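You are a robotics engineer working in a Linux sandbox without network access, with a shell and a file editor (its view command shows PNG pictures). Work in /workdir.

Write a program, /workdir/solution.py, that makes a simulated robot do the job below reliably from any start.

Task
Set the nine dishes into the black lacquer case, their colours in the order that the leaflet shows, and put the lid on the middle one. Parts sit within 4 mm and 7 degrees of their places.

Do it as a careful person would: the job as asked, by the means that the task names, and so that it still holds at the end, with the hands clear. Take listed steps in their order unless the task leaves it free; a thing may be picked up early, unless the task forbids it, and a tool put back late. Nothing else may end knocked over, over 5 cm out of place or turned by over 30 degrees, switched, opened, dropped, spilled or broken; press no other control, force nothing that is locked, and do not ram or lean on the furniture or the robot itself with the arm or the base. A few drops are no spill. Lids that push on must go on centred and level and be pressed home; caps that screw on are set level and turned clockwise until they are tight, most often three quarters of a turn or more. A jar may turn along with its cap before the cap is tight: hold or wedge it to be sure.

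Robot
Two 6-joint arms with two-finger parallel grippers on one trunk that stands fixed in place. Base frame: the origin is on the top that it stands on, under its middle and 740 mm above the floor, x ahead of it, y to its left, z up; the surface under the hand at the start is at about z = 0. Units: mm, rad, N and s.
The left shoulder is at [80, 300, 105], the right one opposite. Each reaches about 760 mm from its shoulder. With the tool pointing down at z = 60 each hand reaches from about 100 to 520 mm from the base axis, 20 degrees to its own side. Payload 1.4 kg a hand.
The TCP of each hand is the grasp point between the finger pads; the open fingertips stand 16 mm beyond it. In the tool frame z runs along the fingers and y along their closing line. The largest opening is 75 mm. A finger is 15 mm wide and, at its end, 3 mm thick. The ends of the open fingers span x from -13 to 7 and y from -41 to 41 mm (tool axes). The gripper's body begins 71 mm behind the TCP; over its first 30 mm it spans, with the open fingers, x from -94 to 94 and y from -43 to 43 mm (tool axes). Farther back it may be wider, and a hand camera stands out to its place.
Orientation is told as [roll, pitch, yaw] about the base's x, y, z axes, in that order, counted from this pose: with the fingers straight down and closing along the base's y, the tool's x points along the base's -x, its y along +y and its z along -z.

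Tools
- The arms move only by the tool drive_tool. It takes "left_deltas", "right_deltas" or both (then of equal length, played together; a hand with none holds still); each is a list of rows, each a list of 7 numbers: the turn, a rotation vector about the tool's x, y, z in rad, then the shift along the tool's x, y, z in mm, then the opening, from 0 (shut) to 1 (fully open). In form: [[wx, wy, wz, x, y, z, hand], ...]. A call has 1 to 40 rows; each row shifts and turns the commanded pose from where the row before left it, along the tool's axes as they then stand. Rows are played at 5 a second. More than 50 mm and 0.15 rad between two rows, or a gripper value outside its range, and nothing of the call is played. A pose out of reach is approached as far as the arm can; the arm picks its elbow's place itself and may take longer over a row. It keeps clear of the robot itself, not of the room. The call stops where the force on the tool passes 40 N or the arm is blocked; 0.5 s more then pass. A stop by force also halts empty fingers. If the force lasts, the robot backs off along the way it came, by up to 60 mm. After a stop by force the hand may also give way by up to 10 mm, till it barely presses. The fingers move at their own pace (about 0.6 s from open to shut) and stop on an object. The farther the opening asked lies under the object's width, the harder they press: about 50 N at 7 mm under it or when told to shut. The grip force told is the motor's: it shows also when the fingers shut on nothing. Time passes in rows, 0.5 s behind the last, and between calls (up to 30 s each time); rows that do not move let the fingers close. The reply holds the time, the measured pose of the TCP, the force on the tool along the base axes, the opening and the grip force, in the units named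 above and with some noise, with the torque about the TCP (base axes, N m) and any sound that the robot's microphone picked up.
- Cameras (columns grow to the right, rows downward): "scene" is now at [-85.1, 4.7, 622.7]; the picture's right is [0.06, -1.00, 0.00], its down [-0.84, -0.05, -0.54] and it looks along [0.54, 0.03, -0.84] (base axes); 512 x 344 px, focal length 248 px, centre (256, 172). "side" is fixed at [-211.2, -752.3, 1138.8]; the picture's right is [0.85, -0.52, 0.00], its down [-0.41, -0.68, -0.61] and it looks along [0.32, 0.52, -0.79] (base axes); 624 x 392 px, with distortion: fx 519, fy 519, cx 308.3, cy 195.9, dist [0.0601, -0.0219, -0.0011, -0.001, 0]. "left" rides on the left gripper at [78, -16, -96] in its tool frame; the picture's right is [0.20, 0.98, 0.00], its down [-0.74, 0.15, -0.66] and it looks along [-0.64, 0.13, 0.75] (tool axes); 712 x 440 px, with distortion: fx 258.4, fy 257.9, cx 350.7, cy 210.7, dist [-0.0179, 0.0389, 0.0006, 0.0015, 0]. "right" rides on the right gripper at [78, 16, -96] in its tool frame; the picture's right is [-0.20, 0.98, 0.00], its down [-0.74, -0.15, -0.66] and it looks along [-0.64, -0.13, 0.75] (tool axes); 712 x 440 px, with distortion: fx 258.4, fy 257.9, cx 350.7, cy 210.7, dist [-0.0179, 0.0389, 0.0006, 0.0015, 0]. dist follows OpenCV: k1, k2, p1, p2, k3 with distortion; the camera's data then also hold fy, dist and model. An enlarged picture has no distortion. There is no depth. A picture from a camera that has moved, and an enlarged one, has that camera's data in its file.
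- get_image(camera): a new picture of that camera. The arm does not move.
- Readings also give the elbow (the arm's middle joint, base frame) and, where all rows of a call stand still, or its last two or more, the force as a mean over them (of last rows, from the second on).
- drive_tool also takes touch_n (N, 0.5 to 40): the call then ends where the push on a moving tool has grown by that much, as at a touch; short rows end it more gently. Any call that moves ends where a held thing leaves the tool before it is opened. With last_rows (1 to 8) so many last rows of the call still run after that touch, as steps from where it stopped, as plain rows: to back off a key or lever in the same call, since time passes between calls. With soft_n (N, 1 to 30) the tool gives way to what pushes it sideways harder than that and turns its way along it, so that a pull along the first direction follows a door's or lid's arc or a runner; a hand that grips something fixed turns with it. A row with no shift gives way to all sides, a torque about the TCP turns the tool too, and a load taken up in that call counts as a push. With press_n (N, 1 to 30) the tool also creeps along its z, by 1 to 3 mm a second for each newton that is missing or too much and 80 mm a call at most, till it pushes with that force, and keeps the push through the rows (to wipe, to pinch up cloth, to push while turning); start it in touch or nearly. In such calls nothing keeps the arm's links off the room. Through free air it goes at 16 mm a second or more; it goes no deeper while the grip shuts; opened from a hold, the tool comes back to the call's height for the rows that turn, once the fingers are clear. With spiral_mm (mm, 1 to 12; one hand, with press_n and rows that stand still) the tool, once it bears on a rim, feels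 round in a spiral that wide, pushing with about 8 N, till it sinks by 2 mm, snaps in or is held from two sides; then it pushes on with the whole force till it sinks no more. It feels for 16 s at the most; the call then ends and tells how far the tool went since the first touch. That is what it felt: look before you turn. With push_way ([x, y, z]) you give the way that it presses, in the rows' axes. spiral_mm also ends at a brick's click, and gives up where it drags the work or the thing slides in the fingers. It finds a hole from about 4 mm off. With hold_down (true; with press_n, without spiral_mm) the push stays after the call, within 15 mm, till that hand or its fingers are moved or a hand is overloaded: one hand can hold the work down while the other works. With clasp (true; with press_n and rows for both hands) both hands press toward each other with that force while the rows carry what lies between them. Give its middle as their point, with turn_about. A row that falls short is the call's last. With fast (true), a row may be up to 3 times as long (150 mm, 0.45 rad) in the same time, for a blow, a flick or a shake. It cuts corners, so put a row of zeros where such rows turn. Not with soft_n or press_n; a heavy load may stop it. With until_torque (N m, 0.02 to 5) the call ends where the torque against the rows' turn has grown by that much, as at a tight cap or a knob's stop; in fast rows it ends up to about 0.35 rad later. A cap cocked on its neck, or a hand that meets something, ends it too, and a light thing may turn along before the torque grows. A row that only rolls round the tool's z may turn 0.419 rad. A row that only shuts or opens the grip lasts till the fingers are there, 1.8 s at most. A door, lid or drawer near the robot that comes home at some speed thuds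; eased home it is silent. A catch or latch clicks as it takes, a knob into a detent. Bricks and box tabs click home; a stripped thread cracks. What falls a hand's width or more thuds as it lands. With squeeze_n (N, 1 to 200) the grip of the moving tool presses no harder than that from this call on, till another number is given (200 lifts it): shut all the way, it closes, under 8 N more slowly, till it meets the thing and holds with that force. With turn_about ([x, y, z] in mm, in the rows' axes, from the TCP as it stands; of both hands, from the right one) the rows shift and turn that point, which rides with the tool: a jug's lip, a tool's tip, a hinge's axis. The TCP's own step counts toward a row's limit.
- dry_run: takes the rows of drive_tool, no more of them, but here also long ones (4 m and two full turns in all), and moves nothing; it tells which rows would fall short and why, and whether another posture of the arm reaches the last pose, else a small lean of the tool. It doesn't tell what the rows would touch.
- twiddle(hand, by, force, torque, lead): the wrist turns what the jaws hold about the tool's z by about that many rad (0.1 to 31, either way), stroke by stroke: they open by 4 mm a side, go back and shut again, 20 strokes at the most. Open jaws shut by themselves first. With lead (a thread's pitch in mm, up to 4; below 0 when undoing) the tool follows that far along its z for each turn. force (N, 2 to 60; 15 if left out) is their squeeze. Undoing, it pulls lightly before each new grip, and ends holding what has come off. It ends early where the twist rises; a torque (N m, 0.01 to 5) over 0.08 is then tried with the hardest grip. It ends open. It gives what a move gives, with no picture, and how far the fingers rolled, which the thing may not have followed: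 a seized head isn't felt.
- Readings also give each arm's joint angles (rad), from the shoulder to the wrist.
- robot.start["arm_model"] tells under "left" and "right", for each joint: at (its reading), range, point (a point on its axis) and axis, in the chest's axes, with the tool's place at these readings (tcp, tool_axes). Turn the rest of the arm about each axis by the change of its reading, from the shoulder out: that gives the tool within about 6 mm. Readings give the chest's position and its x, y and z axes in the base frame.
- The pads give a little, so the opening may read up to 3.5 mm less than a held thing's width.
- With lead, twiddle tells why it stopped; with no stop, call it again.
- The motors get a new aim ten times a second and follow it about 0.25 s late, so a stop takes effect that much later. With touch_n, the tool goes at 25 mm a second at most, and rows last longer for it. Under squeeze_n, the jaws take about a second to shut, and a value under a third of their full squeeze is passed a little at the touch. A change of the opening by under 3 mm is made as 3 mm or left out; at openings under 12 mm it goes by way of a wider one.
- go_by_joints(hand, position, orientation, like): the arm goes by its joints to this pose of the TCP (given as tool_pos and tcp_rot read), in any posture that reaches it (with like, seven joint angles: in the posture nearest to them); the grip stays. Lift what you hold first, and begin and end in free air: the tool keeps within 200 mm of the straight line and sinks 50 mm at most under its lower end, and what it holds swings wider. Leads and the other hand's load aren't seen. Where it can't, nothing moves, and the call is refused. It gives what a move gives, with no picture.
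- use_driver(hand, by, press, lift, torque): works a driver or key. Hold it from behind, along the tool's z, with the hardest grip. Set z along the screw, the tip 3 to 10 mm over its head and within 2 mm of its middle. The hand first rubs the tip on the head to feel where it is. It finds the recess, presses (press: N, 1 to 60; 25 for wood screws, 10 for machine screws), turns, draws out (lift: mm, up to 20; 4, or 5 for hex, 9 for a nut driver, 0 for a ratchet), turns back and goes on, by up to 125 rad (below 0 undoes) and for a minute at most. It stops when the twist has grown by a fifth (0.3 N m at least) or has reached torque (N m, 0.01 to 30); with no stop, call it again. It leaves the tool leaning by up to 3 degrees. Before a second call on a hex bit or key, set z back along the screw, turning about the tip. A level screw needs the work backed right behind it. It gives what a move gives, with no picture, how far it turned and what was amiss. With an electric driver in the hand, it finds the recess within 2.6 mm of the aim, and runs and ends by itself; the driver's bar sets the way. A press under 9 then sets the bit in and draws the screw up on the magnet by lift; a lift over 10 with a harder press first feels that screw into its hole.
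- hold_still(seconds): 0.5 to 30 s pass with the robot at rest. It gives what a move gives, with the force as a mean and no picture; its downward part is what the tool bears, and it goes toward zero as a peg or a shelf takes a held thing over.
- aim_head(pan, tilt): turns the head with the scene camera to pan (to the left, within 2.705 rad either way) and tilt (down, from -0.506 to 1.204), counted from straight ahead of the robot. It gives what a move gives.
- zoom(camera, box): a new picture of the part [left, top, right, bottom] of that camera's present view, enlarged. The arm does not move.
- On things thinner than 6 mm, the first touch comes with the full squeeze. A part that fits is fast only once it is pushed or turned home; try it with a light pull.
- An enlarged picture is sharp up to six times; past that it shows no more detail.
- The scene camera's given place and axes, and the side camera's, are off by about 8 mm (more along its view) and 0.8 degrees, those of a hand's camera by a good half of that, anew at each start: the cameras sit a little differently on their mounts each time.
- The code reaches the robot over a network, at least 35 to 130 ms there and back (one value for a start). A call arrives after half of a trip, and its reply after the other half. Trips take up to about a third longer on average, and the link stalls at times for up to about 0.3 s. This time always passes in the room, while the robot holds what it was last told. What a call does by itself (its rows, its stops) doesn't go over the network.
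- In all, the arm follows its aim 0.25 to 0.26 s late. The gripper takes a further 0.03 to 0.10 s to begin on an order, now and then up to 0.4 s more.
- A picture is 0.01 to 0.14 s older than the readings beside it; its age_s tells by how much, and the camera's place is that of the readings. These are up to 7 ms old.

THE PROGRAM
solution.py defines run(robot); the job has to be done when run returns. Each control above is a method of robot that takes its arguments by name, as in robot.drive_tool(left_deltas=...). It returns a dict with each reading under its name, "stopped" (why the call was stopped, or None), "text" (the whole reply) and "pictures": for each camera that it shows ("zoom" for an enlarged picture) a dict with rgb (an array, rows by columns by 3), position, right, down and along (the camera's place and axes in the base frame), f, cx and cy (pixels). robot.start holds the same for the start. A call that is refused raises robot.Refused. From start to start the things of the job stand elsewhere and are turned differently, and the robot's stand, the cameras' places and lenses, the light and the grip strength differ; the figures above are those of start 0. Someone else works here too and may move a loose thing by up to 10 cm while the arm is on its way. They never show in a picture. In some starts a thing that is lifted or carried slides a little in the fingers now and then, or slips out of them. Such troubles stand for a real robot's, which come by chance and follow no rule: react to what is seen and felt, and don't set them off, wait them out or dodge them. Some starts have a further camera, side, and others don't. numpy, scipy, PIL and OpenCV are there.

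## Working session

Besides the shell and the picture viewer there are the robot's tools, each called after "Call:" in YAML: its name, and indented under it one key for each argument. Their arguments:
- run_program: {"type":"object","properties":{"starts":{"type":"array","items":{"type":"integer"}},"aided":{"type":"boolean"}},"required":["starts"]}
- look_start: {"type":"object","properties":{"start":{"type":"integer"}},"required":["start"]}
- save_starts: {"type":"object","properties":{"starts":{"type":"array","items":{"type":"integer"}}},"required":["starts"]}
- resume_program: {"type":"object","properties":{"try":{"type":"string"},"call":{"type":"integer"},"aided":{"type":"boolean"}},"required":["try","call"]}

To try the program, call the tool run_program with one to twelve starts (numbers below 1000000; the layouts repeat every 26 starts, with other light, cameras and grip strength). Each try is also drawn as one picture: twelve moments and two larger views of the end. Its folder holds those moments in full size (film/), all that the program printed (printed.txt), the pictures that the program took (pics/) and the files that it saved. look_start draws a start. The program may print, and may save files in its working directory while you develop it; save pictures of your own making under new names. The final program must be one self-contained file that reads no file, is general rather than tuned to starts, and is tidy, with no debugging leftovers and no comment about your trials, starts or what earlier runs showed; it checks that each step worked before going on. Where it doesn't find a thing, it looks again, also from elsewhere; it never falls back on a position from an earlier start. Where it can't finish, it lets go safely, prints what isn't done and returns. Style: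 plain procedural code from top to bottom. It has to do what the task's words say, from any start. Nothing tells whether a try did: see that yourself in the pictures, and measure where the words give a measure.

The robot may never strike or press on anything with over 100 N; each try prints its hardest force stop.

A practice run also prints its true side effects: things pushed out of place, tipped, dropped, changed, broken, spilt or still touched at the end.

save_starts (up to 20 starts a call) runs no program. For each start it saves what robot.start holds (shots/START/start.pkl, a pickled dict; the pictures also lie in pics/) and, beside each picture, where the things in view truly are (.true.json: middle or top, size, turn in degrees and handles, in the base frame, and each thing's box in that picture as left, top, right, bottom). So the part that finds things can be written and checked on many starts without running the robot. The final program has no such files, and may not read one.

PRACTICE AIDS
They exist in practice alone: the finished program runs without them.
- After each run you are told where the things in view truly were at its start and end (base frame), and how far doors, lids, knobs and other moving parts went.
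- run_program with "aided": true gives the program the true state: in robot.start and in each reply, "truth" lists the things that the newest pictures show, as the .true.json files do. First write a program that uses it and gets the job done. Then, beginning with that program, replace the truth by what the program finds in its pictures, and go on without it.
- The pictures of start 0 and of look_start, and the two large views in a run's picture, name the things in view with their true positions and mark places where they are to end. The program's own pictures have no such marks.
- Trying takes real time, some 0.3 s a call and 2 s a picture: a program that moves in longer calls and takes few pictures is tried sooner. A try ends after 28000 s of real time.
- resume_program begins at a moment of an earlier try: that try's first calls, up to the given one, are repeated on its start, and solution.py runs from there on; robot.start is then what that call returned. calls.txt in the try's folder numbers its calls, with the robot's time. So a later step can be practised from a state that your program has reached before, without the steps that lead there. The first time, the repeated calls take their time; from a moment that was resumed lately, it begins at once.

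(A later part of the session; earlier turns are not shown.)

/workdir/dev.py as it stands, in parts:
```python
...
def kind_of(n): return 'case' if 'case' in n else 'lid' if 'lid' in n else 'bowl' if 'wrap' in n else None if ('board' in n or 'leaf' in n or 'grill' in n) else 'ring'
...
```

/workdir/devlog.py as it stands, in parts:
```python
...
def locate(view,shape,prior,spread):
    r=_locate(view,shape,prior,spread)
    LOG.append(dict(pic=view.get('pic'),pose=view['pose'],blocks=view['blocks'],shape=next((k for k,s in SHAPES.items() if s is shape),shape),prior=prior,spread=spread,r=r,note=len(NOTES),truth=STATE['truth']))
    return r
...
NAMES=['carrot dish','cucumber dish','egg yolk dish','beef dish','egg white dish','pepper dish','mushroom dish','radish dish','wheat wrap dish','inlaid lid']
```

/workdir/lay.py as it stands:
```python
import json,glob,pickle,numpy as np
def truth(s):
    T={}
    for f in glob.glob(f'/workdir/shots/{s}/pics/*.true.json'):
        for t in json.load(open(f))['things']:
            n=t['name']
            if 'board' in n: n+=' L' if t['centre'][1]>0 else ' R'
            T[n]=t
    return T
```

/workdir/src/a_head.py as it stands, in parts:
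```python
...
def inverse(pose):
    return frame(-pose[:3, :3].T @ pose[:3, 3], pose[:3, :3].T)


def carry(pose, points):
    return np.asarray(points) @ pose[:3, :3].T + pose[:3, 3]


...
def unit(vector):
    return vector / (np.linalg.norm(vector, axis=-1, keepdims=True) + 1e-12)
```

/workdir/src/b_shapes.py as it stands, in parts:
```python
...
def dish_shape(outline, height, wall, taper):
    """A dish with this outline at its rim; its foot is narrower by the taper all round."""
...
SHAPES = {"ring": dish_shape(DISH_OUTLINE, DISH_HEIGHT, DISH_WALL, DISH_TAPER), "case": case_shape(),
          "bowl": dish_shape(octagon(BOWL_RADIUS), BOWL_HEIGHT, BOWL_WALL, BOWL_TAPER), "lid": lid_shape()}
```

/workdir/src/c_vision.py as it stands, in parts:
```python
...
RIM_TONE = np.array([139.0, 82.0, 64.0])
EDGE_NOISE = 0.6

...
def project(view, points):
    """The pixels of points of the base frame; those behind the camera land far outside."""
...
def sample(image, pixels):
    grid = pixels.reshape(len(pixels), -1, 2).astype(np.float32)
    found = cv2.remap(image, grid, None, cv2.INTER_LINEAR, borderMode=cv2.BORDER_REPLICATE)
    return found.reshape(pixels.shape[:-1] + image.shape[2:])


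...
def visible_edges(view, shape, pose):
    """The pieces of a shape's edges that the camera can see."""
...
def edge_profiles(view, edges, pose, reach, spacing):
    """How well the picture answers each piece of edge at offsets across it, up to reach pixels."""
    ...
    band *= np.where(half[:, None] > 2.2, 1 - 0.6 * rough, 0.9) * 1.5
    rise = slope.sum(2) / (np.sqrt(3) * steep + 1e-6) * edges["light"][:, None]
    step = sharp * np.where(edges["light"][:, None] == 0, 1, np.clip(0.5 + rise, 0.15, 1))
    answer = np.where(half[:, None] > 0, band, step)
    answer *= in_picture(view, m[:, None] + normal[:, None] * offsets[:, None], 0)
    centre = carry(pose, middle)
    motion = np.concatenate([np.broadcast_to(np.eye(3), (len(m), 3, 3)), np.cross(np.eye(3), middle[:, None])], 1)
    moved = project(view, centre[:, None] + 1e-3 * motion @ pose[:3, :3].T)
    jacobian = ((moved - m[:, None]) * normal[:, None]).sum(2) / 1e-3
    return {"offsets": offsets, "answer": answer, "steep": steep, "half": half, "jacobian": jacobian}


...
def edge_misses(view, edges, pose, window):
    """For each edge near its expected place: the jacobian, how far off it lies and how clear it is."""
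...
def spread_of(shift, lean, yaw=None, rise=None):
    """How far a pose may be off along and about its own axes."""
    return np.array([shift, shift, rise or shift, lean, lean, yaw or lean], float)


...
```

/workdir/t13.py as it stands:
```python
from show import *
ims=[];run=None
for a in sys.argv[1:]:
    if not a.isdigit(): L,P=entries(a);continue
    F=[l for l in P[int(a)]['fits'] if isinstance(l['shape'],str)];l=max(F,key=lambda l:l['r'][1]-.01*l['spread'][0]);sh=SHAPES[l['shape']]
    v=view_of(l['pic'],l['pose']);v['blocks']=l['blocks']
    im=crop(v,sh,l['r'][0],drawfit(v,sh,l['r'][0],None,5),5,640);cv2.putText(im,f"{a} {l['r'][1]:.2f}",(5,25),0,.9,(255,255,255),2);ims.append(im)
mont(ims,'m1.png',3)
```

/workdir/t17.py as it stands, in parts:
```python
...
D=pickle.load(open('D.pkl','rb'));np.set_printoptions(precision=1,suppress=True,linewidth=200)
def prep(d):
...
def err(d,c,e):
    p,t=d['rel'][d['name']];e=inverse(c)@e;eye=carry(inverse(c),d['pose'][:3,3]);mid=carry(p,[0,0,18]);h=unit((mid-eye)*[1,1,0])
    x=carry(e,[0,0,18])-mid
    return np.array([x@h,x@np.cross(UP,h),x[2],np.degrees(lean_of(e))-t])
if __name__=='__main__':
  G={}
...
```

```bash
cd /workdir && time python t17.py | head -60; cat runs/011_start21/printed.txt | head -90
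```

```text
start3 carrot stage 6 run [ 1.8  1.  -1.2 -0.8] truecomp [ 1.8  1.  -1.2 -0.8] refit [ 1.   1.  -0.7 -0.5] sd [0.3 0.3 0.9] [0.5 0.6 0.5 0.4]
start3 cucumb stage 5 run [-1.3  0.9 -0.4 -0.4] truecomp [ 0.9  0.3 -0.4  0.2] refit [ 0.9  0.4 -0.5 -0. ] sd [0.3 0.4 0.3] [0.6 0.8 0.5 0.5]
start3 egg yo stage 7 run [0.2 0.6 0.8 0.4] truecomp [ 0.8 -0.1 -0.6  0.5] refit [ 0.2  0.1 -0.2  0.5] sd [0.4 0.4 0.3] [0.6 0.5 0.4 0.4]
start3 beef d stage 6 run [ 2.  -0.1 -1.4 -0.6] truecomp [ 2.3 -0.5 -1.8 -0.6] refit [ 1.8 -0.6 -1.6 -0.1] sd [0.2 0.3 0.6] [0.6 0.6 0.4 0.5]
start3 egg wh stage 6 run [ 2.  -0.6 -2.4 -0.3] truecomp [ 2.1 -0.2 -2.2 -0.4] refit [ 1.5 -0.2 -2.  -0.5] sd [0.3 0.4 0.4] [0.5 0.5 0.4 0.4]
start3 pepper stage 6 run [ 0.6  1.1 -1.7 -0.6] truecomp [ 0.7  0.9 -1.5 -0.6] refit [ 0.3  0.9 -1.5 -0.1] sd [0.4 0.3 0.4] [0.6 0.4 0.4 0.4]
start3 mushro stage 7 run [ 2.3  1.6 -2.5 -0.3] truecomp [ 1.7  0.8 -1.1 -0.1] refit [ 1.1  0.5 -1.1  0.1] sd [0.5 0.3 1.2] [0.7 0.6 0.3 0.3]
start3 mushro left 1 run [ 1.1  0.7 -1.6  0.7] truecomp [ 0.5  0.3 -0.4  0.4] refit [ 0.5  0.3 -0.7  0.5] sd [0. 0. 0.] [0.9 0.6 0.5 0.4]
start3 radish stage 6 run [ 0.5 -0.2 -0.7 -0.1] truecomp [ 0.8 -0.2 -0.6 -0. ] refit [0.8 0.1 0.4 1. ] sd [1.4 0.3 2.2] [0.5 0.8 0.7 0.6]
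start3 radish left 1 run [-2.6 -0.4  0.7  3.2] truecomp [-2.4 -0.3 -0.1  2.6] refit [ 0.1 -0.7 -0.1  1.1] sd [0. 0. 0.] [0.7 0.9 0.8 0.8]
start9 carrot stage 5 run [ 0.5  1.1 -1.   0.1] truecomp [ 0.5  1.1 -1.   0.1] refit [ 0.1  1.1 -0.9  0.3] sd [0.2 0.2 0.2] [0.5 0.5 0.4 0.4]
start9 cucumb stage 7 run [ 2.6 -1.2 -0.9 -1.6] truecomp [ 2.3 -1.1 -0.6 -1.6] refit [ 0.8 -0.7  0.  -0.7] sd [0.7 0.2 0.2] [0.7 0.7 0.4 0.3]
start9 cucumb left 1 run [ 2.8 -1.4 -1.6 -1.2] truecomp [ 1.7 -1.1 -1.3 -1.4] refit [ 1.2 -1.  -1.2 -0.8] sd [0. 0. 0.] [0.9 0.8 0.5 0.5]
start9 egg yo stage 10 run [ 2.1 -1.9 -1.7 -0.8] truecomp [ 1.1 -0.2 -0.2 -0.8] refit [ 1.  -0.5 -0.1 -0.4] sd [1.  0.6 0.7] [0.7 1.2 0.5 0.4]
start9 egg yo left 1 run [ 3.9 -3.3 -2.9 -0.4] truecomp [ 1.7 -0.9 -1.4 -0.8] refit [ 0.9 -0.6 -0.9 -0.1] sd [0. 0. 0.] [0.9 0.8 0.5 0.4]
start9 beef d stage 5 run [ 2.2 -1.  -2.6 -0.4] truecomp [ 2.4 -1.3 -1.8  0.1] refit [ 2.4 -1.2 -1.5  0.2] sd [0.7 0.2 0.3] [0.6 0.7 0.4 0.4]
start9 beef d left 1 run [ 2.8 -0.7 -3.3 -1.3] truecomp [ 2.4 -0.6 -1.5 -0.6] refit [ 2.2 -0.6 -1.4 -0.4] sd [0. 0. 0.] [0.9 0.7 0.4 0.4]
start9 egg wh stage 9 run [ 3.2 -0.7 -1.5 -1.1] truecomp [ 4.4 -0.3 -1.8 -0.9] refit [ 2.7 -0.4 -1.2 -0.3] sd [0.5 0.4 0.2] [0.8 0.6 0.2 0.3]
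start9 egg wh left 1 run [ 2.8  0.4 -0.7 -1.4] truecomp [ 2.8  0.4 -1.6 -1.2] refit [ 2.3  0.5 -1.4 -0.9] sd [0. 0. 0.] [0.9 0.7 0.3 0.4]
start9 pepper stage 5 run [ 3.6  1.6 -4.  -0.2] truecomp [ 1.6  0.3 -1.6  0.4] refit [ 1.1  0.6 -1.6 -0.2] sd [0.6 0.4 0.7] [0.7 0.4 0.3 0.3]
start9 pepper left 1 run [ 1.2  0.8 -4.5 -1.2] truecomp [ 1.   0.8 -1.5 -1.1] refit [ 0.8  0.8 -1.6 -0.7] sd [0. 0. 0.] [0.9 0.4 0.4 0.4]
start9 mushro stage 25 run [-2.3  2.4  1.  -1.2] truecomp [-0.7  1.1  0.4 -0.2] refit [-0.6  0.8  0.4 -0.1] sd [2.4 1.2 1.9] [0.7 0.7 0.3 0.2]
start12 carrot stage 5 run [ 1.2  0.5 -0.7  0.1] truecomp [ 1.2  0.5 -0.7  0.1] refit [ 0.5  0.5 -0.4  0.4] sd [0.5 0.3 0.5] [0.6 0.5 0.4 0.4]
start12 cucumb stage 5 run [-0.1 -0.   0.1 -0.6] truecomp [ 1.4 -0.7 -0.5 -0.2] refit [ 1.3 -0.5 -0.7 -0.2] sd [0.6 0.4 0.3] [0.7 0.7 0.4 0.5]
start12 egg yo stage 5 run [ 0.2  0.2  0.2 -0.9] truecomp [ 1.6 -0.3 -0.2 -0.8] refit [ 1.4 -0.3 -0.9  0.3] sd [0.4 0.3 0.1] [0.8 0.8 0.4 0.4]
start12 beef d stage 6 run [ 1.7 -0.7 -1.6 -0.7] truecomp [ 1.5 -0.7 -1.2 -0.7] refit [ 1.1 -0.7 -1.1  0.2] sd [0.4 0.3 0.2] [0.6 0.6 0.3 0.4]
start12 egg wh stage 9 run [ 2.5 -0.6 -2.3 -0.2] truecomp [ 2.1 -0.7 -0.9  0.3] refit [ 2.  -0.6 -0.8  0.4] sd [0.5 0.6 0.4] [0.7 0.6 0.3 0.3]
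start12 egg wh left 1 run [ 3.7  0.1 -1.4 -1.1] truecomp [ 2.   0.6 -0.9 -1.8] refit [ 2.   0.6 -0.9 -1.6] sd [0. 0. 0.] [0.9 0.7 0.4 0.4]
start12 pepper stage 5 run [ 2.8  0.5 -1.6 -0.7] truecomp [ 2.5  0.3 -1.1 -0.6] refit [ 2.1  0.5 -1.2 -0.2] sd [0.5 0.2 0.4] [0.7 0.4 0.3 0.3]
start12 pepper left 1 run [ 0.5 -0.1 -3.1  1.3] truecomp [ 0.3  0.1 -0.6  0.4] refit [ 0.3  0.1 -0.7  0.3] sd [0. 0. 0.] [0.9 0.4 0.4 0.4]
start12 mushro stage 8 run [ 1.8  0.9 -1.4 -0.7] truecomp [ 1.9  0.8 -0.9 -0.1] refit [ 1.4  0.4 -0.8  0.1] sd [0.5 0.2 0.5] [0.7 0.4 0.3 0.3]
start12 mushro left 1 run [ 1.6  1.3 -1.4 -1.3] truecomp [ 0.6  0.6 -1.5 -0.6] refit [ 0.5  0.6 -1.4 -0.4] sd [0. 0. 0.] [0.9 0.5 0.4 0.4]
start12 radish stage 7 run [ 0.9 -1.7 -3.4 -1.7] truecomp [ 0.7 -0.6 -0.9 -0.1] refit [ 0.7 -0.2 -0.8 -0.2] sd [0.4 0.3 1.9] [0.6 0.8 0.6 0.6]
start21 carrot stage 7 run [ 2.9  0.7 -2.8 -1.7] truecomp [ 2.9  0.7 -2.8 -1.6] refit [ 0.8  0.2 -1.2 -0.3] sd [0.3 0.3 0.4] [0.5 0.6 0.4 0.4]
start21 carrot left 1 run [ 1.4  0.9 -1.9 -1.4] truecomp [ 1.5  0.9 -1.9 -1.4] refit [-0.2  0.4 -0.1  0. ] sd [0. 0. 0.] [0.8 0.7 0.6 0.6]
start21 cucumb stage 7 run [-1.5  1.7 -2.2 -0.8] truecomp [ 0.8 -0.4 -1.  -0.1] refit [ 0.3 -0.4 -0.7 -0.2] sd [0.4 0.3 0.4] [0.6 0.9 0.6 0.5]
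start21 cucumb left 1 run [-1.5  1.6 -0.8  0.8] truecomp [ 0.5  0.1 -0.6  1. ] refit [ 0.1  0.1 -0.6  0.8] sd [0. 0. 0.] [0.8 1.  0.7 1.1]
start21 egg yo stage 5 run [ 0.1 -0.2  0.4 -0.5] truecomp [ 0.8 -0.4  0.4 -0.4] refit [ 0.6 -0.4  0.6 -0.2] sd [0.2 0.2 0.5] [0.7 0.8 0.3 0.3]
start21 beef d stage 12 run [ 1.5 -1.1 -0.3 -0.6] truecomp [ 1.2 -1.1 -0.5 -0.7] refit [ 1.2 -1.  -0.7  0.1] sd [0.4 0.2 0.3] [0.7 0.8 0.4 0.4]
start21 egg wh stage 7 run [ 2.9  1.  -2.3 -2.3] truecomp [ 2.9  0.4 -1.2 -0.9] refit [ 2.4  0.5 -0.4  0.3] sd [0.4 0.3 0.5] [0.8 0.6 0.2 0.3]
start21 egg wh left 1 run [ 3.1  1.  -0.8 -2.5] truecomp [ 1.8  0.6  0.4 -1.7] refit [0.2 0.9 0.2 0.4] sd [0. 0. 0.] [0.9 0.6 0.3 0.3]
start21 pepper stage 5 run [ 2.9  0.5 -1.3 -0.4] truecomp [ 2.7  0.3 -0.9 -0.3] refit [ 2.2  0.1 -0.6  0. ] sd [0.5 0.3 0.5] [0.7 0.4 0.3 0.3]
start21 mushro stage 9 run [ 2.9  0.  -1.   0.1] truecomp [ 2.4 -0.2 -0.7  0.1] refit [ 2.2 -0.2 -0.7  0.2] sd [0.4 0.3 0.4] [0.7 0.5 0.2 0.3]
start21 mushro left 1 run [ 1.7 -0.1 -1.   0.4] truecomp [ 1.8 -0.2 -1.3  0.7] refit [ 1.5 -0.2 -1.1  0.8] sd [0. 0. 0.] [0.8 0.5 0.3 0.3]
start21 radish stage 5 run [-0.3  1.1 -0.3 -0.4] truecomp [ 1.1 -0.3 -1.4 -0.5] refit [ 1.1 -0.1 -0.9  0.4] sd [0.5 0.3 0.5] [0.6 0.7 0.6 0.6]
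carrot dish right 0 0.3 relay
set down [240. -81.   3.] [240. -80.   0.]
carrot dish right 3 0.27 
 opening 56.4 grip off [-0.2  0.3  0.3] [-0.5  0.1 -0. ]
stage carrot 46 [ 0.4 -2.4 44.2] [ 0.2 -0.   0.5] 2.8 T [ 3.  -2.7 47. ] tilt 2 yaw 1
stage carrot 46 [ 0.3 -1.1 43.4] [-0.2 -0.5 -0.1] 1.2 T [ 3.2 -0.7 46. ] tilt 2 yaw 1
stage carrot 19 [ 1.5 -1.2 19.2] [-0.3 -0.1 -0.3] 2.1 T [ 4.2 -0.8 22. ] tilt 2 yaw 0
stage carrot 7 [ 2.  -0.   5.8] [ 0.1 -0.1  0.2] 2.1 T [5.3 0.  9. ] tilt 2 yaw 1
stage carrot 7 [ 1.7 -0.2  6.6] [-0.2 -0.4 -0.1] 1.8 T [4.3 0.1 9. ] tilt 2 yaw 1
stage carrot -2 [0.4 0.5 0.2] [ 0.   0.  -0.4] 0.8 T [3.3 0.3 3. ] tilt 2 yaw 0
left carrot 0 [3.2 0.8 0.2] [ 1.2 -1.1 -0.2] 3.4 T [4.4 1.1 2. ] tilt 3 yaw 0
cucumber dish left 2 0.27 
 opening 55.9 grip off [ 1.3 -0.4  3.8] [ 1.2  0.6 -0.1]
stage cucumb 46 [-0.4 -1.1 44.8] [ 0.2 -0.  -0.5] 1.6 T [ 1.9 -3.  47. ] tilt 1 yaw 1
stage cucumb 19 [-1.2 -0.  18.4] [-0.2  0.2  0.2] 1.3 T [ 0.6 -1.4 21. ] tilt 2 yaw 2
stage cucumb 7 [-0.9  1.1  6.9] [-0.2  0.1  0.1] 1.5 T [ 0.8 -0.   9. ] tilt 2 yaw 2
stage cucumb -2 [-0.3  2.4 -0.4] [0.2 0.3 0.3] 2.6 T [1.5 0.6 1. ] tilt 1 yaw 2
stage cucumb 7 [-0.2  1.7  3.3] [0.4 0.3 0. ] 1.7 T [ 0.8 -0.   5. ] tilt 2 yaw 2
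stage cucumb -2 [ 0.   1.9 -0.6] [ 0.4  0.  -0.1] 2.0 T [1.5 0.6 2. ] tilt 1 yaw 1
left cucumb 0 [-0.8  1.6 -0.8] [ 0.7 -0.5  0.2] 1.8 T [ 0.8 -0.   0. ] tilt 0 yaw 1
egg yolk dish left 1 0.3 relay
set down [239. 199.   7.] [240. 200.   0.]
egg yolk dish right 6 0.21 
 opening 56.4 grip off [1.9 0.3 0.6] [ 0.1 -0.3  0.1]
stage egg yo 46 [-0.   0.4 44.2] [ 0.3 -0.   0. ] 0.5 T [ 0.3  0.6 44. ] tilt 1 yaw 1
stage egg yo 19 [-0.9 -1.2 17.4] [-0.1  0.5 -0.2] 1.7 T [-0.9 -1.3 17. ] tilt 1 yaw 0
stage egg yo 7 [-0.8 -1.1  6.5] [-0.1  0.3 -0.1] 1.4 T [-0.8 -0.3  6. ] tilt 1 yaw 0
stage egg yo -2 [-0.7 -0.5  0.4] [ 0.1  0.1 -0.1] 1.0 T [-0.8 -0.3  0. ] tilt 0 yaw 1
left egg yo 0 [-1.5 -0.   0.2] [-0.1  0.1 -0.2] 1.6 T [-0.8 -0.3  0. ] tilt 0 yaw 1
beef dish right 4 0.24 
 opening 56.6 grip off [-0.7  0.4 -2.8] [-1.  -0.4  0.4]
stage beef d 46 [-2.8  0.3 43.6] [-0.1  0.4  0.4] 3.0 T [-4.1  1.2 44. ] tilt 1 yaw 1
stage beef d 46 [-2.5  2.1 45. ] [ 0.1  0.6 -0. ] 3.3 T [-3.2  3.2 45. ] tilt 1 yaw 1
stage beef d 46 [ 3.5  0.6 46.4] [-0.  -0.5  0.4] 3.8 T [ 1.7  2.  47. ] tilt 1 yaw 1
stage beef d 46 [-2.9  0.1 42.2] [ 0.1  0.7 -0.1] 3.0 T [-4.1  1.2 43. ] tilt 1 yaw 1
stage beef d 19 [-2.2 -0.8 19.1] [-0.2  0.4 -0.3] 2.6 T [-3.5  0.4 19. ] tilt 1 yaw 1
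stage beef d 7 [-2.3 -0.4  7. ] [-0.   0.1 -0.1] 2.4 T [-2.7  1.   7. ] tilt 1 yaw 1
stage beef d 7 [-2.9 -0.5  6.1] [0.1 0.4 0.1] 3.0 T [-4.1  1.2  7. ] tilt 1 yaw 1
stage beef d 7 [-2.3 -0.1  6.8] [ 0.1  0.3 -0.5] 2.6 T [-2.7  1.   7. ] tilt 1 yaw 0
stage beef d 7 [ 2.2 -0.2  6.8] [ 0.1 -0.3 -0. ] 2.2 T [0.9 1.4 7. ] tilt 1 yaw 1
stage beef d 7 [ 1.2 -0.5  5.7] [-0.1 -0.1 -0. ] 1.3 T [0.1 0.8 6. ] tilt 1 yaw 1
stage beef d -2 [ 1.4 -0.8  0.3] [-0.1 -0.4  0.3] 1.8 T [0.1 0.8 1. ] tilt 1 yaw 1
left beef d 0 [ 0.7 -0.5 -0.7] [0.  0.1 0.7] 1.5 T [0.1 0.8 0. ] tilt 0 yaw 1
egg white dish right 0 0.3 relay
set down [ 240. -198.    8.] [ 240. -200.    0.]
egg white dish left 7 0.21 
 opening 56.4 grip off [ 1.5 -0.4  0.5] [-0.  -0.3 -0.2]
stage egg wh 46 [ 2.   1.5 45.3] [ 0.4  0.9 -0.2] 2.7 T [ 4.6  3.1 48. ] tilt 2 yaw 1
stage egg wh 46 [ 3.8  0.6 42.7] [0.8 0.  0.4] 4.1 T [ 6.5  1.9 45. ] tilt 3 yaw 2
stage egg wh 46 [ 0.6 -0.6 46.5] [-0.1  0.   0.3] 1.1 T [ 2.3  0.4 49. ] tilt 3 yaw 1
stage egg wh 19 [-0.6  1.6 19.4] [-0.  -0.3  0.1] 1.7 T [ 2.5  2.3 21. ] tilt 3 yaw 1
stage egg wh 7 [0.1 1.5 5.9] [ 0.2 -0.6  0.2] 1.7 T [3.6 3.2 8. ] tilt 3 yaw 1
stage egg wh -2 [ 1.3 -0.6  1.1] [-0.4 -0.3  0.2] 1.6 T [4.3 0.1 2. ] tilt 3 yaw 1
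left egg wh 0 [2.7 0.7 1.2] [-0.  -0.5  0.1] 2.9 T [5.5 2.  2. ] tilt 3 yaw 1
pepper dish left 0 0.3 relay
set down [239. 200.   7.] [240. 200.   0.]
pepper dish left 3 0.23 
 opening 56.2 grip off [-0.7 -0.3  2. ] [ 0.7 -0.  -0.1]
stage pepper 46 [ 0.9  1.5 46. ] [-0.2  0.5  0. ] 1.8 T [ 3.9  2.5 48. ] tilt 1 yaw 0
stage pepper 19 [ 1.  -0.1 18. ] [-0.3 -0.2  0.3] 1.2 T [ 3.7  1.1 19. ] tilt 0 yaw 1
stage pepper 7 [ 0.3 -0.2  7.7] [ 0.1 -0.2  0.5] 0.8 T [2.9 0.5 9. ] tilt 1 yaw 0
stage pepper -2 [ 0.9 -0.3 -1.6] [ 0.1 -0.2  0.4] 1.3 T [2.9 0.5 0. ] tilt 0 yaw 0
left pepper 0 [ 1.5  0.2 -1.4] [-0.1 -0.2 -0.4] 1.8 T [2.9 0.5 0. ] tilt 0 yaw 0
mushroom dish right 0 0.3 relay
set down [ 239. -199.    8.] [ 240. -200.    0.]
mushroom dish left 7 0.21 
 opening 56.4 grip off [ 0.7 -0.4  0.5] [-0.2  0.1 -0.6]
stage mushro 46 [ 1.4 -2.5 44.8] [ 0.2 -0.3  0.1] 2.9 T [ 4.1 -1.8 46. ] tilt 0 yaw 1
stage mushro 46 [ 1.8 -2.8 43.8] [-0.3 -0.4  0.2] 3.5 T [ 4.1 -1.8 45. ] tilt 1 yaw 1
stage mushro 46 [ 0.5 -0.7 44. ] [-0.3 -0.3  0.1] 1.0 T [ 3.3  0.3 45. ] tilt 1 yaw 1
stage mushro 19 [ 2.5  0.7 19.4] [-0.2 -0.   0.2] 2.7 T [ 5.4  1.  20. ] tilt 0 yaw 1
stage mushro 19 [ 3.2  0.6 17.5] [-0.4 -0.2 -0.1] 3.3 T [ 5.4  1.  18. ] tilt 1 yaw 0
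stage mushro 19 [ 1.1  0.1 17.9] [ 0.1 -0.3 -0.2] 1.2 T [ 3.3  0.3 19. ] tilt 0 yaw 0
stage mushro 7 [-0.2 -0.7  6.8] [ 0.1 -0.   0.3] 0.9 T [ 2.2 -0.6  8. ] tilt 0 yaw 1
stage mushro -2 [-0.7 -1.1 -0.7] [-0.  -0.1 -0.2] 1.5 T [ 2.2 -0.6  0. ] tilt 0 yaw 0
left mushro 0 [ 0.7 -0.7 -1. ] [ 0.2 -0.4  0.1] 1.1 T [ 2.2 -0.6  0. ] tilt 0 yaw 0
radish dish left 0 0.3 
 opening 56.2 grip off [ 0.2 -0.2  0.9] [-0.  -0.3  0.2]
stage radish 46 [ 1.6 -0.  45.7] [ 0.3  0.6 -0.2] 1.7 T [ 2.  -1.6 46. ] tilt 1 yaw 0
stage radish 19 [ 0.9  0.2 19.9] [0.  0.  0.3] 1.1 T [ 1.4 -0.8 20. ] tilt 1 yaw 0
stage radish 7 [-0.4 -0.4  5.8] [ 0.3  0.2 -0.1] 0.6 T [ 0.6 -1.4  7. ] tilt 1 yaw 1
stage radish -2 [-1.6  0.7 -0.4] [0.8 0.5 0.2] 1.8 T [-1.4 -0.5  1. ] tilt 1 yaw 0
left radish 0 [-2.   0.8  0.3] [0.5 0.8 0.3] 2.4 T [-0.7  0.1  0. ] tilt 0 yaw 0
wheat wrap dish left 2 0.25 
 opening 2.4 grip off [0.7 0.4 0.4] [ 2.5 -0.  -0.8]
stage wheat  46 [-1.9  1.  43.8] [0.9 0.  0.1] 2.2 T [-3.3 -2.7 44. ] tilt 1 yaw 1
stage wheat  22 [-1.1  3.4 19.9] [0.4 0.1 0.2] 3.7 T [-5.3 -2.5 20. ] tilt 1 yaw 1
stage wheat  22 [-1.1  2.1 20.6] [ 0.3  0.3 -0.1] 2.5 T [-4.3 -2.6 21. ] tilt 1 yaw 1
stage wheat  7 [-1.6  0.   6.3] [-0.6  0.4 -0.3] 1.8 T [-1.3 -2.9  7. ] tilt 1 yaw 0
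stage wheat  7 [-1.  -0.2  5.8] [-0.1  0.4  0.1] 1.1 T [-1.3 -2.9  7. ] tilt 1 yaw 1
real	0m29.873s
user	0m58.659s
sys	0m0.255s
```

```bash
cd /workdir && cat > t18.py <<'E'
from t17 import *
R={}
for d in D:
    if kind_of(d['name'])!='ring': continue
    p,t=d['rel'][d['name']]
    w,c=prep(d);e,q,cov=locate(w,SHAPES['ring'],d['own'],np.array([4,1,4,.04,.08,.04]))
    e,q,cov=locate(w,SHAPES['ring'],e,np.array([4,1,4,.04,.08,.04]))
    # true pose with the fitted tilt
    T=c@p;mid=carry(T,[0,0,18]);T=e.copy();T[:3,3]+=mid-carry(e,[0,0,18])
    for tag,P in (('fit',e),('true',T)):
        E=visible_edges(w,SHAPES['ring'],P);J,m,wt,fit=edge_misses(w,E,P,2.0)
        eye=carry(inverse(P),w['pose'][:3,3]);n=len(fit);sx=np.sign(eye[0])
        for i in range(n):
            mm=(E['a'][i]+E['b'][i])/2;dirn=unit(E['b'][i]-E['a'][i])
            cls='rim' if E['width'][i] else 'foot' if abs(dirn[2])<.1 else 'vert'
            side=('wide' if mm[1]<0 else 'narrow') if abs(dirn[0])>.95 or cls=='vert' else ('near' if mm[0]*sx>0 else 'far')
            if cls=='vert': side+='N' if mm[0]*sx>0 else 'F'
            pxmm=np.linalg.norm(J[i,:3])
            for k,nm in ((i,'out'),(i+n,'in')):
                if cls!='rim' and nm=='in': continue
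                if wt[k]>.05: R.setdefault((d['stage'],cls,side,nm,tag),[]).append((m[k],wt[k],pxmm,NAMES.index(d['name']) if 0 else 0))
for k in sorted(R):
    r=np.array(R[k]);print(*k,len(r),'med %.2f mean %.2f sd %.2f w %.2f px/mm %.1f'%(np.median(r[:,0]),np.average(r[:,0],weights=r[:,1]),r[:,0].std(),r[:,1].mean(),r[:,2].mean()))
E
python t18.py
```

```text
left foot near out fit 58 med -0.15 mean -0.19 sd 0.54 w 0.12 px/mm 2.0
left foot near out true 58 med 0.10 mean -0.15 sd 0.76 w 0.13 px/mm 2.0
left rim far in fit 150 med 0.19 mean 0.05 sd 0.68 w 0.64 px/mm 1.5
left rim far in true 149 med 0.60 mean 0.34 sd 0.94 w 0.64 px/mm 1.6
left rim far out fit 150 med -0.58 mean -0.24 sd 1.02 w 0.65 px/mm 1.5
left rim far out true 147 med -0.09 mean 0.00 sd 0.94 w 0.64 px/mm 1.6
left rim narrow in fit 90 med 0.39 mean 0.52 sd 0.74 w 0.55 px/mm 1.8
left rim narrow in true 89 med 1.09 mean 1.19 sd 0.96 w 0.54 px/mm 1.8
left rim narrow out fit 90 med -0.22 mean -0.34 sd 0.46 w 0.60 px/mm 1.8
left rim narrow out true 90 med 0.44 mean 0.48 sd 0.66 w 0.60 px/mm 1.8
left rim near in fit 145 med 0.49 mean 0.49 sd 0.85 w 0.54 px/mm 2.2
left rim near in true 145 med 0.81 mean 0.69 sd 1.06 w 0.53 px/mm 2.2
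left rim near out fit 145 med -0.10 mean -0.12 sd 0.22 w 0.66 px/mm 2.2
left rim near out true 145 med 0.26 mean 0.26 sd 0.75 w 0.65 px/mm 2.2
left rim wide in fit 210 med 0.12 mean 0.10 sd 0.60 w 0.57 px/mm 1.8
left rim wide in true 209 med 0.05 mean 0.03 sd 0.90 w 0.57 px/mm 1.8
left rim wide out fit 210 med -0.08 mean -0.12 sd 0.37 w 0.63 px/mm 1.8
left rim wide out true 210 med -0.32 mean -0.23 sd 0.92 w 0.63 px/mm 1.8
left vert narrowN out fit 35 med 0.50 mean 0.57 sd 0.53 w 0.08 px/mm 1.9
left vert narrowN out true 34 med 1.23 mean 1.40 sd 0.62 w 0.08 px/mm 1.9
left vert wideN out fit 50 med 0.19 mean 0.37 sd 0.89 w 0.10 px/mm 2.4
left vert wideN out true 49 med -0.11 mean 0.17 sd 1.26 w 0.10 px/mm 2.4
stage foot near out fit 753 med -0.05 mean -0.08 sd 0.39 w 0.14 px/mm 2.2
stage foot near out true 705 med 0.79 mean 0.76 sd 1.03 w 0.13 px/mm 2.2
stage rim far in fit 1087 med -0.02 mean -0.50 sd 0.97 w 0.67 px/mm 1.8
stage rim far in true 1088 med -0.25 mean -0.34 sd 1.13 w 0.68 px/mm 1.8
stage rim far out fit 1089 med 0.07 mean 0.60 sd 1.13 w 0.70 px/mm 1.8
stage rim far out true 1055 med 0.67 mean 0.76 sd 1.19 w 0.67 px/mm 1.8
stage rim narrow in fit 560 med -0.04 mean -0.01 sd 0.92 w 0.23 px/mm 2.1
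stage rim narrow in true 311 med 0.13 mean 0.18 sd 1.06 w 0.23 px/mm 2.1
stage rim narrow out fit 605 med 0.08 mean 0.14 sd 0.60 w 0.24 px/mm 2.1
stage rim narrow out true 325 med 0.89 mean 0.79 sd 0.97 w 0.24 px/mm 2.1
stage rim near in fit 1104 med 0.44 mean 0.52 sd 0.86 w 0.54 px/mm 2.5
stage rim near in true 1076 med 0.28 mean 0.27 sd 1.21 w 0.53 px/mm 2.6
stage rim near out fit 1106 med -0.17 mean -0.18 sd 0.51 w 0.57 px/mm 2.5
stage rim near out true 1049 med 0.19 mean 0.43 sd 1.08 w 0.55 px/mm 2.6
stage rim wide in fit 1393 med -0.02 mean -0.08 sd 0.73 w 0.43 px/mm 2.2
stage rim wide in true 1385 med -0.18 mean -0.13 sd 1.04 w 0.42 px/mm 2.2
stage rim wide out fit 1409 med -0.04 mean -0.08 sd 0.62 w 0.46 px/mm 2.2
stage rim wide out true 1401 med -0.06 mean -0.07 sd 1.07 w 0.45 px/mm 2.2
stage vert narrowN out fit 478 med 0.04 mean 0.10 sd 0.68 w 0.09 px/mm 2.2
stage vert narrowN out true 412 med 1.22 mean 1.11 sd 1.08 w 0.09 px/mm 2.2
stage vert wideN out fit 555 med 0.21 mean 0.19 sd 0.66 w 0.11 px/mm 2.7
stage vert wideN out true 464 med 0.22 mean 0.30 sd 1.31 w 0.11 px/mm 2.8
```

```bash
cd /workdir && python t13.py 011_start21 17 48 62 86 88 51
```

```text
(no output)
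```

View /workdir/m1.png

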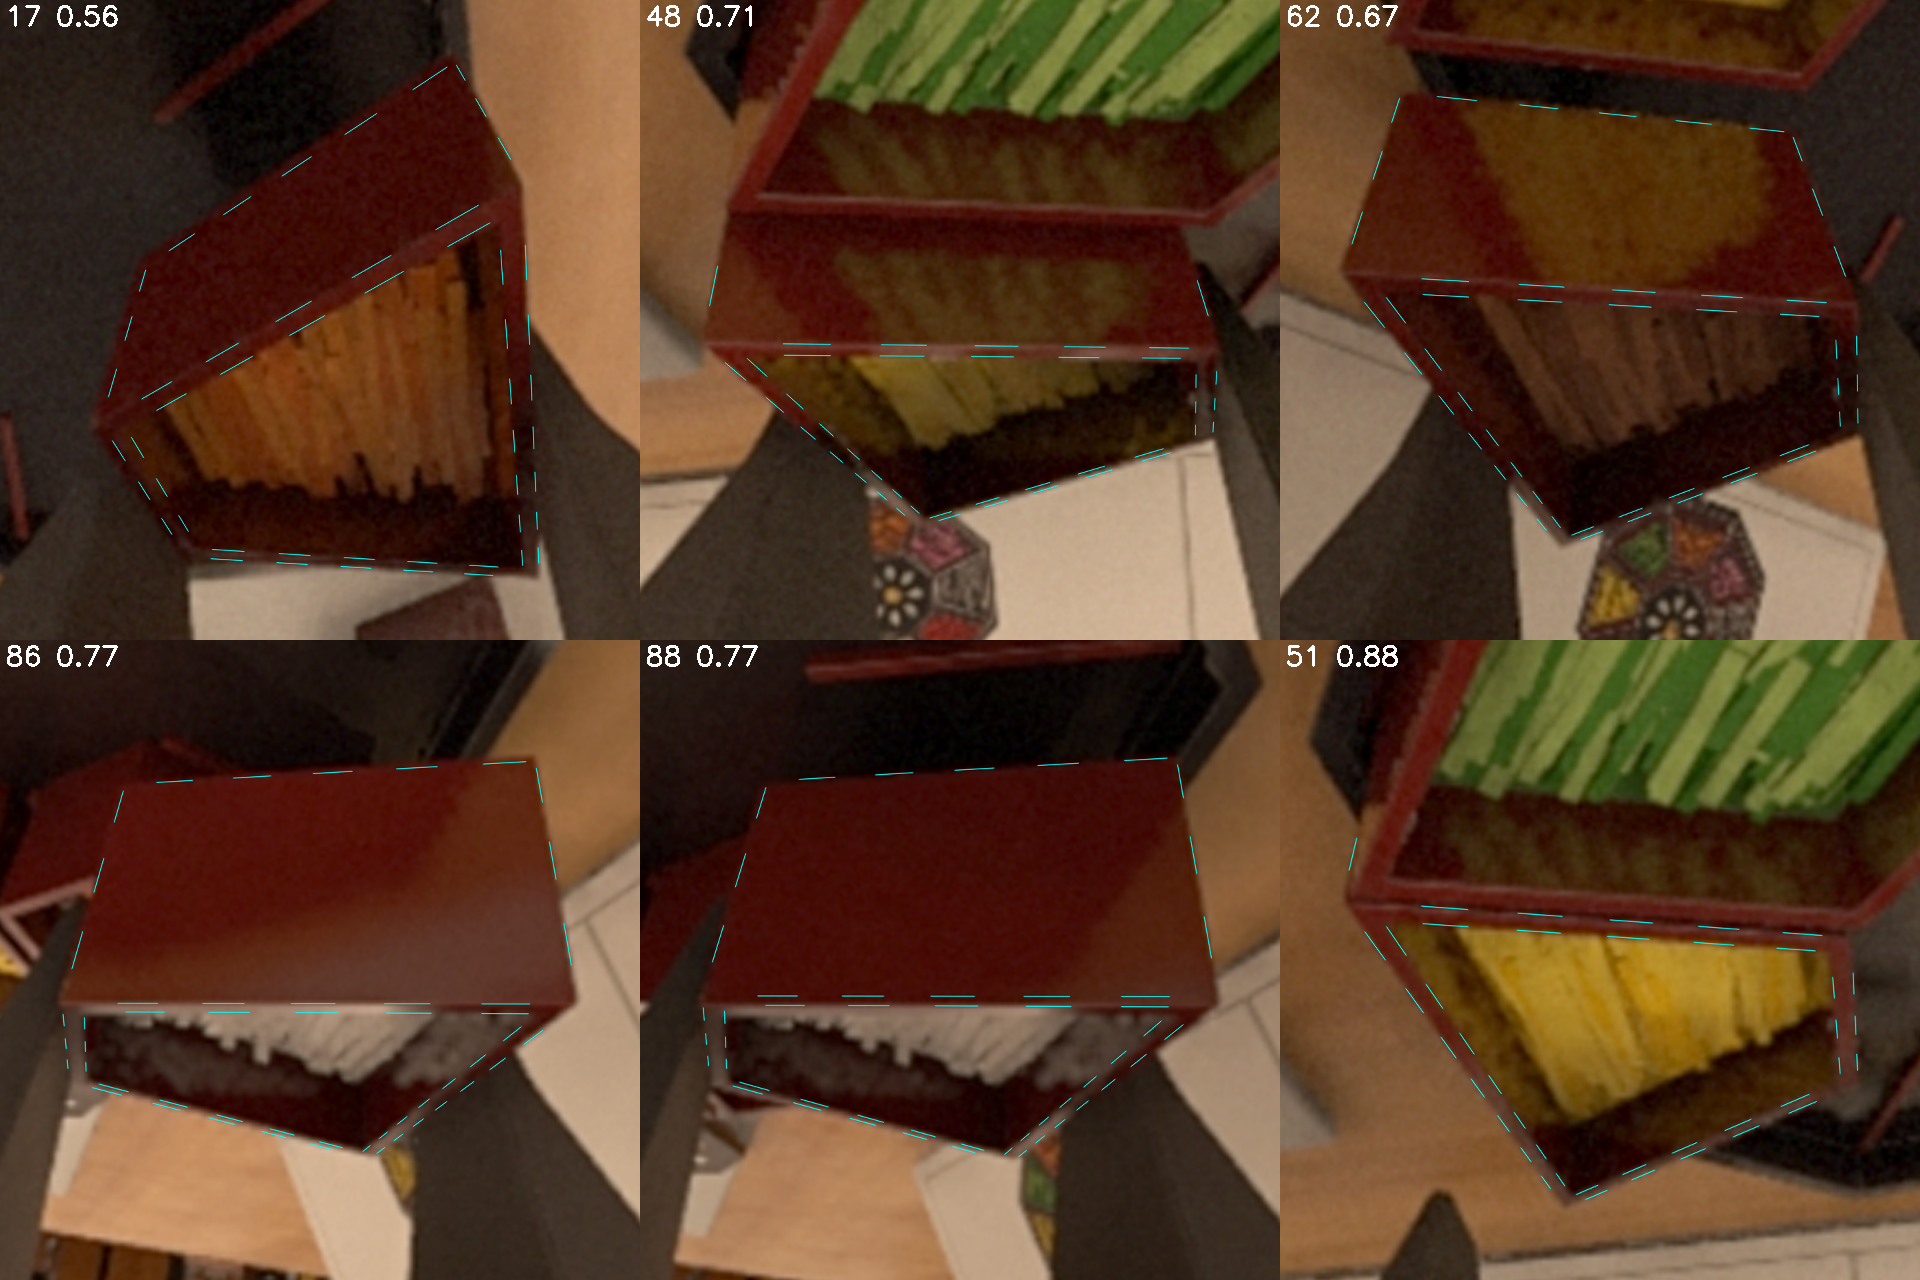

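```bash
cd /workdir && cat > t19.py <<'E'
import os;os.environ['OMP_NUM_THREADS']='1';os.environ['OPENBLAS_NUM_THREADS']='1'
from t17 import *
import t17,dev
cv2.setNumThreads(1)
G=dev.__dict__
def make(power,excl,sig=.7,minhalf=0,noise=.6):
    def edge_misses(view, edges, pose, window):
        found = edge_profiles(view, edges, pose, window + 1, 0.25)
        offsets, steep, half = found["offsets"], found["steep"], found["half"]
        middle = (edges["a"] + edges["b"]) / 2
        a, b, m, aside = (project(view, carry(pose, p)) for p in (edges["a"], edges["b"], middle, middle + edges["across"]))
        normal = unit(b - a)[:, ::-1] * [1, -1];scale = ((aside - m) * normal).sum(1);normal *= np.where(scale < 0, -1, 1)[:, None]
        if not minhalf: half=np.abs(scale)*edges['width']/2
        line = m[:, None] + (b - a)[:, None] * np.linspace(-0.5, 0.5, 9)[:, None]
        tone = sample(view["tone"], line[:, None] + (normal[:, None] * offsets[:, None])[:, :, None]).mean(2)
        fine=np.linalg.norm(gaussian_filter1d(tone**power, sig/.25, axis=1, order=1),axis=2)
        peak = (steep >= np.roll(steep, 1, 1)) & (steep > np.roll(steep, -1, 1))
        fit = np.where(np.abs(offsets) <= window, found["answer"], 0).max(1)
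        pieces = np.arange(len(half))
        misses, weights,bests = [], [],[]
        for side in (-1, 1):
            away = offsets - side * half[:, None]
            merit = np.sqrt(steep) * peak * np.exp(-0.5 * (away / window) ** 2) * (np.abs(away) < 1.5 * window)
            best = np.clip(merit.argmax(1), 1, len(offsets) - 2);top=steep[pieces,best];bests.append(best.copy())
            for _ in range(4):
                best=np.clip(best+(fine[pieces,best+1]>fine[pieces,best])-(fine[pieces,best-1]>fine[pieces,best]).astype(int),1,len(offsets)-2)
            before, tp, after = (fine[pieces, best + shift] for shift in (-1, 0, 1))
            misses.append(away[pieces, best] + 0.25 * np.clip((before - after) / (2 * (before + after) - 4 * tp - 1e-6), -1, 1))
            weights.append((merit.max(1) > 0) * (top / (top + 6)) ** 2 * np.clip(fit / 0.35, 0, 1) * edges["weight"] * np.where(half > 0, 1, 0.5))
        if excl:
            facing=((carry(inverse(pose),view['pose'][:3,3])-middle)*edges['across']).sum(1)
            same=(bests[0]==bests[1])&(half>0)
            weights[0]=weights[0]*np.where(same&(facing<0),0,1);weights[1]=weights[1]*np.where(same&(facing>=0),0,1)
        return np.tile(found["jacobian"], (2, 1)), np.concatenate(misses), np.concatenate(weights), fit
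    G['edge_misses']=edge_misses;G['EDGE_NOISE']=noise
def one(args):
    make(*args);R={'stage':[],'left':[]}
    for d in D[::2]+[d for d in D[1::2] if d['stage']=='left']:
        if kind_of(d['name'])!='ring': continue
        w,c=prep(d);e,q,cov=locate(w,SHAPES['ring'],d['own'],np.array([4,1,4,.04,.08,.04]) if d['stage']=='stage' else spread_of(4,.08))
        R[d['stage']].append(err(d,c,e))
    np.set_printoptions(precision=2)
    return f"{args} "+' | '.join(f"{k} {np.median(r,0)} rms {np.sqrt(np.mean(np.minimum(np.square(r),16),0))}" for k,r in R.items())
if __name__=='__main__':
    from multiprocessing import Pool
    for s in Pool(2).imap(one,eval(sys.argv[1])): print(s,flush=True)
E
time python t19.py "[(1,0,.7,1),(1,0),(1,1),(2,0),(2,1),(3,1),(4,1),(2,1,.7,0,.35),(2,1,.5,0,.35),(3,1,.5,0,.35)]"
```

```text
(1, 0, 0.7, 1) stage [ 1.11  0.08 -0.83 -0.04] rms [1.59 0.8  1.19 0.61] | left [ 0.61  0.04 -0.71  0.48] rms [0.99 0.52 0.94 0.9 ]
(1, 0) stage [ 1.09  0.06 -0.83 -0.04] rms [1.56 0.79 1.19 0.57] | left [ 0.59  0.04 -0.68  0.47] rms [0.99 0.52 0.94 0.91]
(1, 1) stage [ 0.87  0.09 -0.86  0.05] rms [1.42 0.81 1.16 0.59] | left [ 0.65  0.08 -0.54  0.46] rms [1.11 0.55 0.93 1.29]
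(2, 0) stage [ 1.13 -0.03 -0.71  0.01] rms [1.61 0.71 1.1  0.52] | left [ 0.78  0.04 -0.85  0.45] rms [1.03 0.49 1.01 1.  ]
(2, 1) stage [ 1.11  0.02 -0.73  0.04] rms [1.48 0.77 1.11 0.54] | left [ 0.77  0.02 -0.79  0.32] rms [1.18 0.52 0.96 1.18]
(3, 1) stage [ 1.18 -0.03 -0.71 -0.  ] rms [1.58 0.72 1.09 0.54] | left [ 1.    0.01 -0.89  0.38] rms [1.21 0.52 1.07 1.  ]
(4, 1) stage [ 1.27 -0.11 -0.67  0.  ] rms [1.68 0.74 1.14 0.56] | left [ 1.04 -0.01 -0.99  0.55] rms [1.31 0.57 1.21 1.03]
(2, 1, 0.7, 0, 0.35) stage [ 1.03  0.02 -0.72  0.15] rms [1.47 0.72 1.1  0.57] | left [ 0.77  0.01 -0.75  0.31] rms [1.13 0.53 0.94 1.22]
(2, 1, 0.5, 0, 0.35) stage [ 0.99  0.01 -0.73  0.14] rms [1.47 0.72 1.1  0.57] | left [ 0.69  0.02 -0.75  0.41] rms [1.11 0.54 0.95 1.19]
(3, 1, 0.5, 0, 0.35) stage [ 1.2  -0.04 -0.66  0.09] rms [1.56 0.7  1.09 0.54] | left [ 0.88 -0.02 -0.87  0.38] rms [1.25 0.55 1.07 1.17]
real	1m34.437s
user	3m4.671s
sys	0m0.970s
```

```bash
cd /workdir && cat > t20.py <<'E'
from t19 import *
ORIG=G['edge_misses']
def two(a):
    w,l,n,h,wall,tap,noise=a[:7]
    if len(a)>7: make(*a[7:],noise=noise)
    else: G['edge_misses']=ORIG;G['EDGE_NOISE']=noise
    SHAPES['ring']=dish_shape(np.array([[-w,-l],[w,-l],[n,l],[-n,l]]),h,wall,tap)
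    R={'stage':[],'left':[]};Q=[]
    for d in D[::2]+[d for d in D[1::2] if d['stage']=='left']:
        if kind_of(d['name'])!='ring': continue
        w,c=prep(d);e,q,cov=locate(w,SHAPES['ring'],d['own'],np.array([4,1,4,.04,.08,.04]) if d['stage']=='stage' else spread_of(4,.08))
        R[d['stage']].append(err(d,c,e));Q.append(q)
    np.set_printoptions(precision=2)
    return f"{a} q {np.mean(Q):.3f} "+' | '.join(f"{k} {np.median(r,0)} rms {np.sqrt(np.mean(np.minimum(np.square(r),16),0))}" for k,r in R.items())
if __name__=='__main__':
    from multiprocessing import Pool
    for s in Pool(2).imap(two,eval(sys.argv[1])): print(s,flush=True)
E
grep -o '"size": *\[[^]]*\]' shots/0/pics/000_scene.true.json | head -20; python -c "
from lay import *
for n,t in truth(0).items(): print(n,t['size'],t['centre'])"
time python t20.py "[(41.3,29,17.3,36,2.8,2.5,.4),(41.0,28.8,17.15,35.7,2.8,2.5,.4),(41.3,28.7,17.3,36,2.8,2.5,.4),(41.0,29,17.0,36,2.8,2.5,.4),(41.3,29,17.3,35.4,2.8,2.5,.4),(41.3,29,17.3,36,3.2,2.5,.4),(41.3,29,17.3,36,2.8,3,.4),(41.3,28.7,17.3,36,3.1,2.5,.4,1,1)]"
```

```text
"size": [215.0, 215.0, 18.0]
"size": [82.0, 58.0, 36.0]
"size": [82.0, 58.0, 36.0]
"size": [82.0, 58.0, 36.0]
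"size": [82.0, 58.0, 36.0]
"size": [82.0, 58.0, 36.0]
"size": [82.0, 58.0, 36.0]
"size": [82.0, 58.0, 36.0]
"size": [82.0, 58.0, 36.0]
"size": [84.0, 84.0, 48.0]
"size": [84.0, 84.0, 32.0]
"size": [320.0, 210.0, 8.0]
"size": [320.0, 210.0, 8.0]
"size": [420.0, 193.0, 265.0]
lacquer case [215.0, 215.0, 18.0] [315.0, -4.0, 9.0]
carrot dish [82.0, 58.0, 36.0] [227.0, -177.0, 26.0]
cucumber dish [82.0, 58.0, 36.0] [269.0, 200.0, 26.0]
egg yolk dish [82.0, 58.0, 36.0] [232.0, 486.0, 23.0]
beef dish [82.0, 58.0, 36.0] [281.0, -310.0, 26.0]
egg white dish [82.0, 58.0, 36.0] [380.0, -317.0, 26.0]
pepper dish [82.0, 58.0, 36.0] [271.0, 310.0, 26.0]
mushroom dish [82.0, 58.0, 36.0] [240.0, -456.0, 26.0]
radish dish [82.0, 58.0, 36.0] [381.0, 398.0, 26.0]
wheat wrap dish [84.0, 84.0, 48.0] [381.0, 227.0, 32.0]
inlaid lid [84.0, 84.0, 32.0] [386.0, -219.0, 24.0]
dish board R [320.0, 210.0, 8.0] [328.0, -310.0, 4.0]
dish board L [320.0, 210.0, 8.0] [318.0, 313.0, 4.0]
nine dishes leaflet [420.0, 193.0, 265.0] [619.0, 37.0, 133.0]
(41.3, 29, 17.3, 36, 2.8, 2.5, 0.4) q 0.697 stage [ 1.07  0.03 -0.8   0.01] rms [1.59 0.76 1.2  0.63] | left [ 0.6   0.07 -0.77  0.49] rms [0.97 0.52 0.91 1.18]
(41.0, 28.8, 17.15, 35.7, 2.8, 2.5, 0.4) q 0.694 stage [ 0.34  0.   -0.15  0.03] rms [1.21 0.67 1.   0.6 ] | left [-0.21 -0.02  0.26  0.45] rms [0.63 0.45 0.74 1.19]
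(41.3, 28.7, 17.3, 36, 2.8, 2.5, 0.4) q 0.697 stage [ 0.28 -0.03 -0.23  0.09] rms [1.17 0.67 0.95 0.59] | left [-0.5  -0.01  0.52  0.73] rms [0.94 0.51 0.87 1.13]
(41.0, 29, 17.0, 36, 2.8, 2.5, 0.4) q 0.696 stage [ 0.77  0.04 -0.61  0.07] rms [1.4  0.75 1.16 0.66] | left [ 0.37 -0.04 -0.57  0.36] rms [0.87 0.47 0.85 1.22]
(41.3, 29, 17.3, 35.4, 2.8, 2.5, 0.4) q 0.695 stage [ 0.92  0.05 -0.45  0.06] rms [1.46 0.7  1.   0.68] | left [ 0.4   0.02 -0.52  0.45] rms [1.11 0.52 0.88 1.43]
(41.3, 29, 17.3, 36, 3.2, 2.5, 0.4) q 0.687 stage [ 0.93  0.01 -0.51  0.05] rms [1.5  0.77 1.02 0.58] | left [ 0.21 -0.05 -0.13  0.46] rms [0.74 0.52 0.68 0.83]
(41.3, 29, 17.3, 36, 2.8, 3, 0.4) q 0.696 stage [ 0.7  -0.03 -0.55  0.1 ] rms [1.36 0.73 1.05 0.63] | left [ 0.28 -0.   -0.5   0.51] rms [0.87 0.48 0.88 1.23]
(41.3, 28.7, 17.3, 36, 3.1, 2.5, 0.4, 1, 1) q 0.684 stage [ 0.16  0.   -0.35  0.17] rms [1.17 0.74 0.89 0.62] | left [-0.82 -0.    0.9   0.61] rms [1.07 0.55 1.04 0.76]
real	1m13.185s
user	2m19.613s
sys	0m1.027s
```

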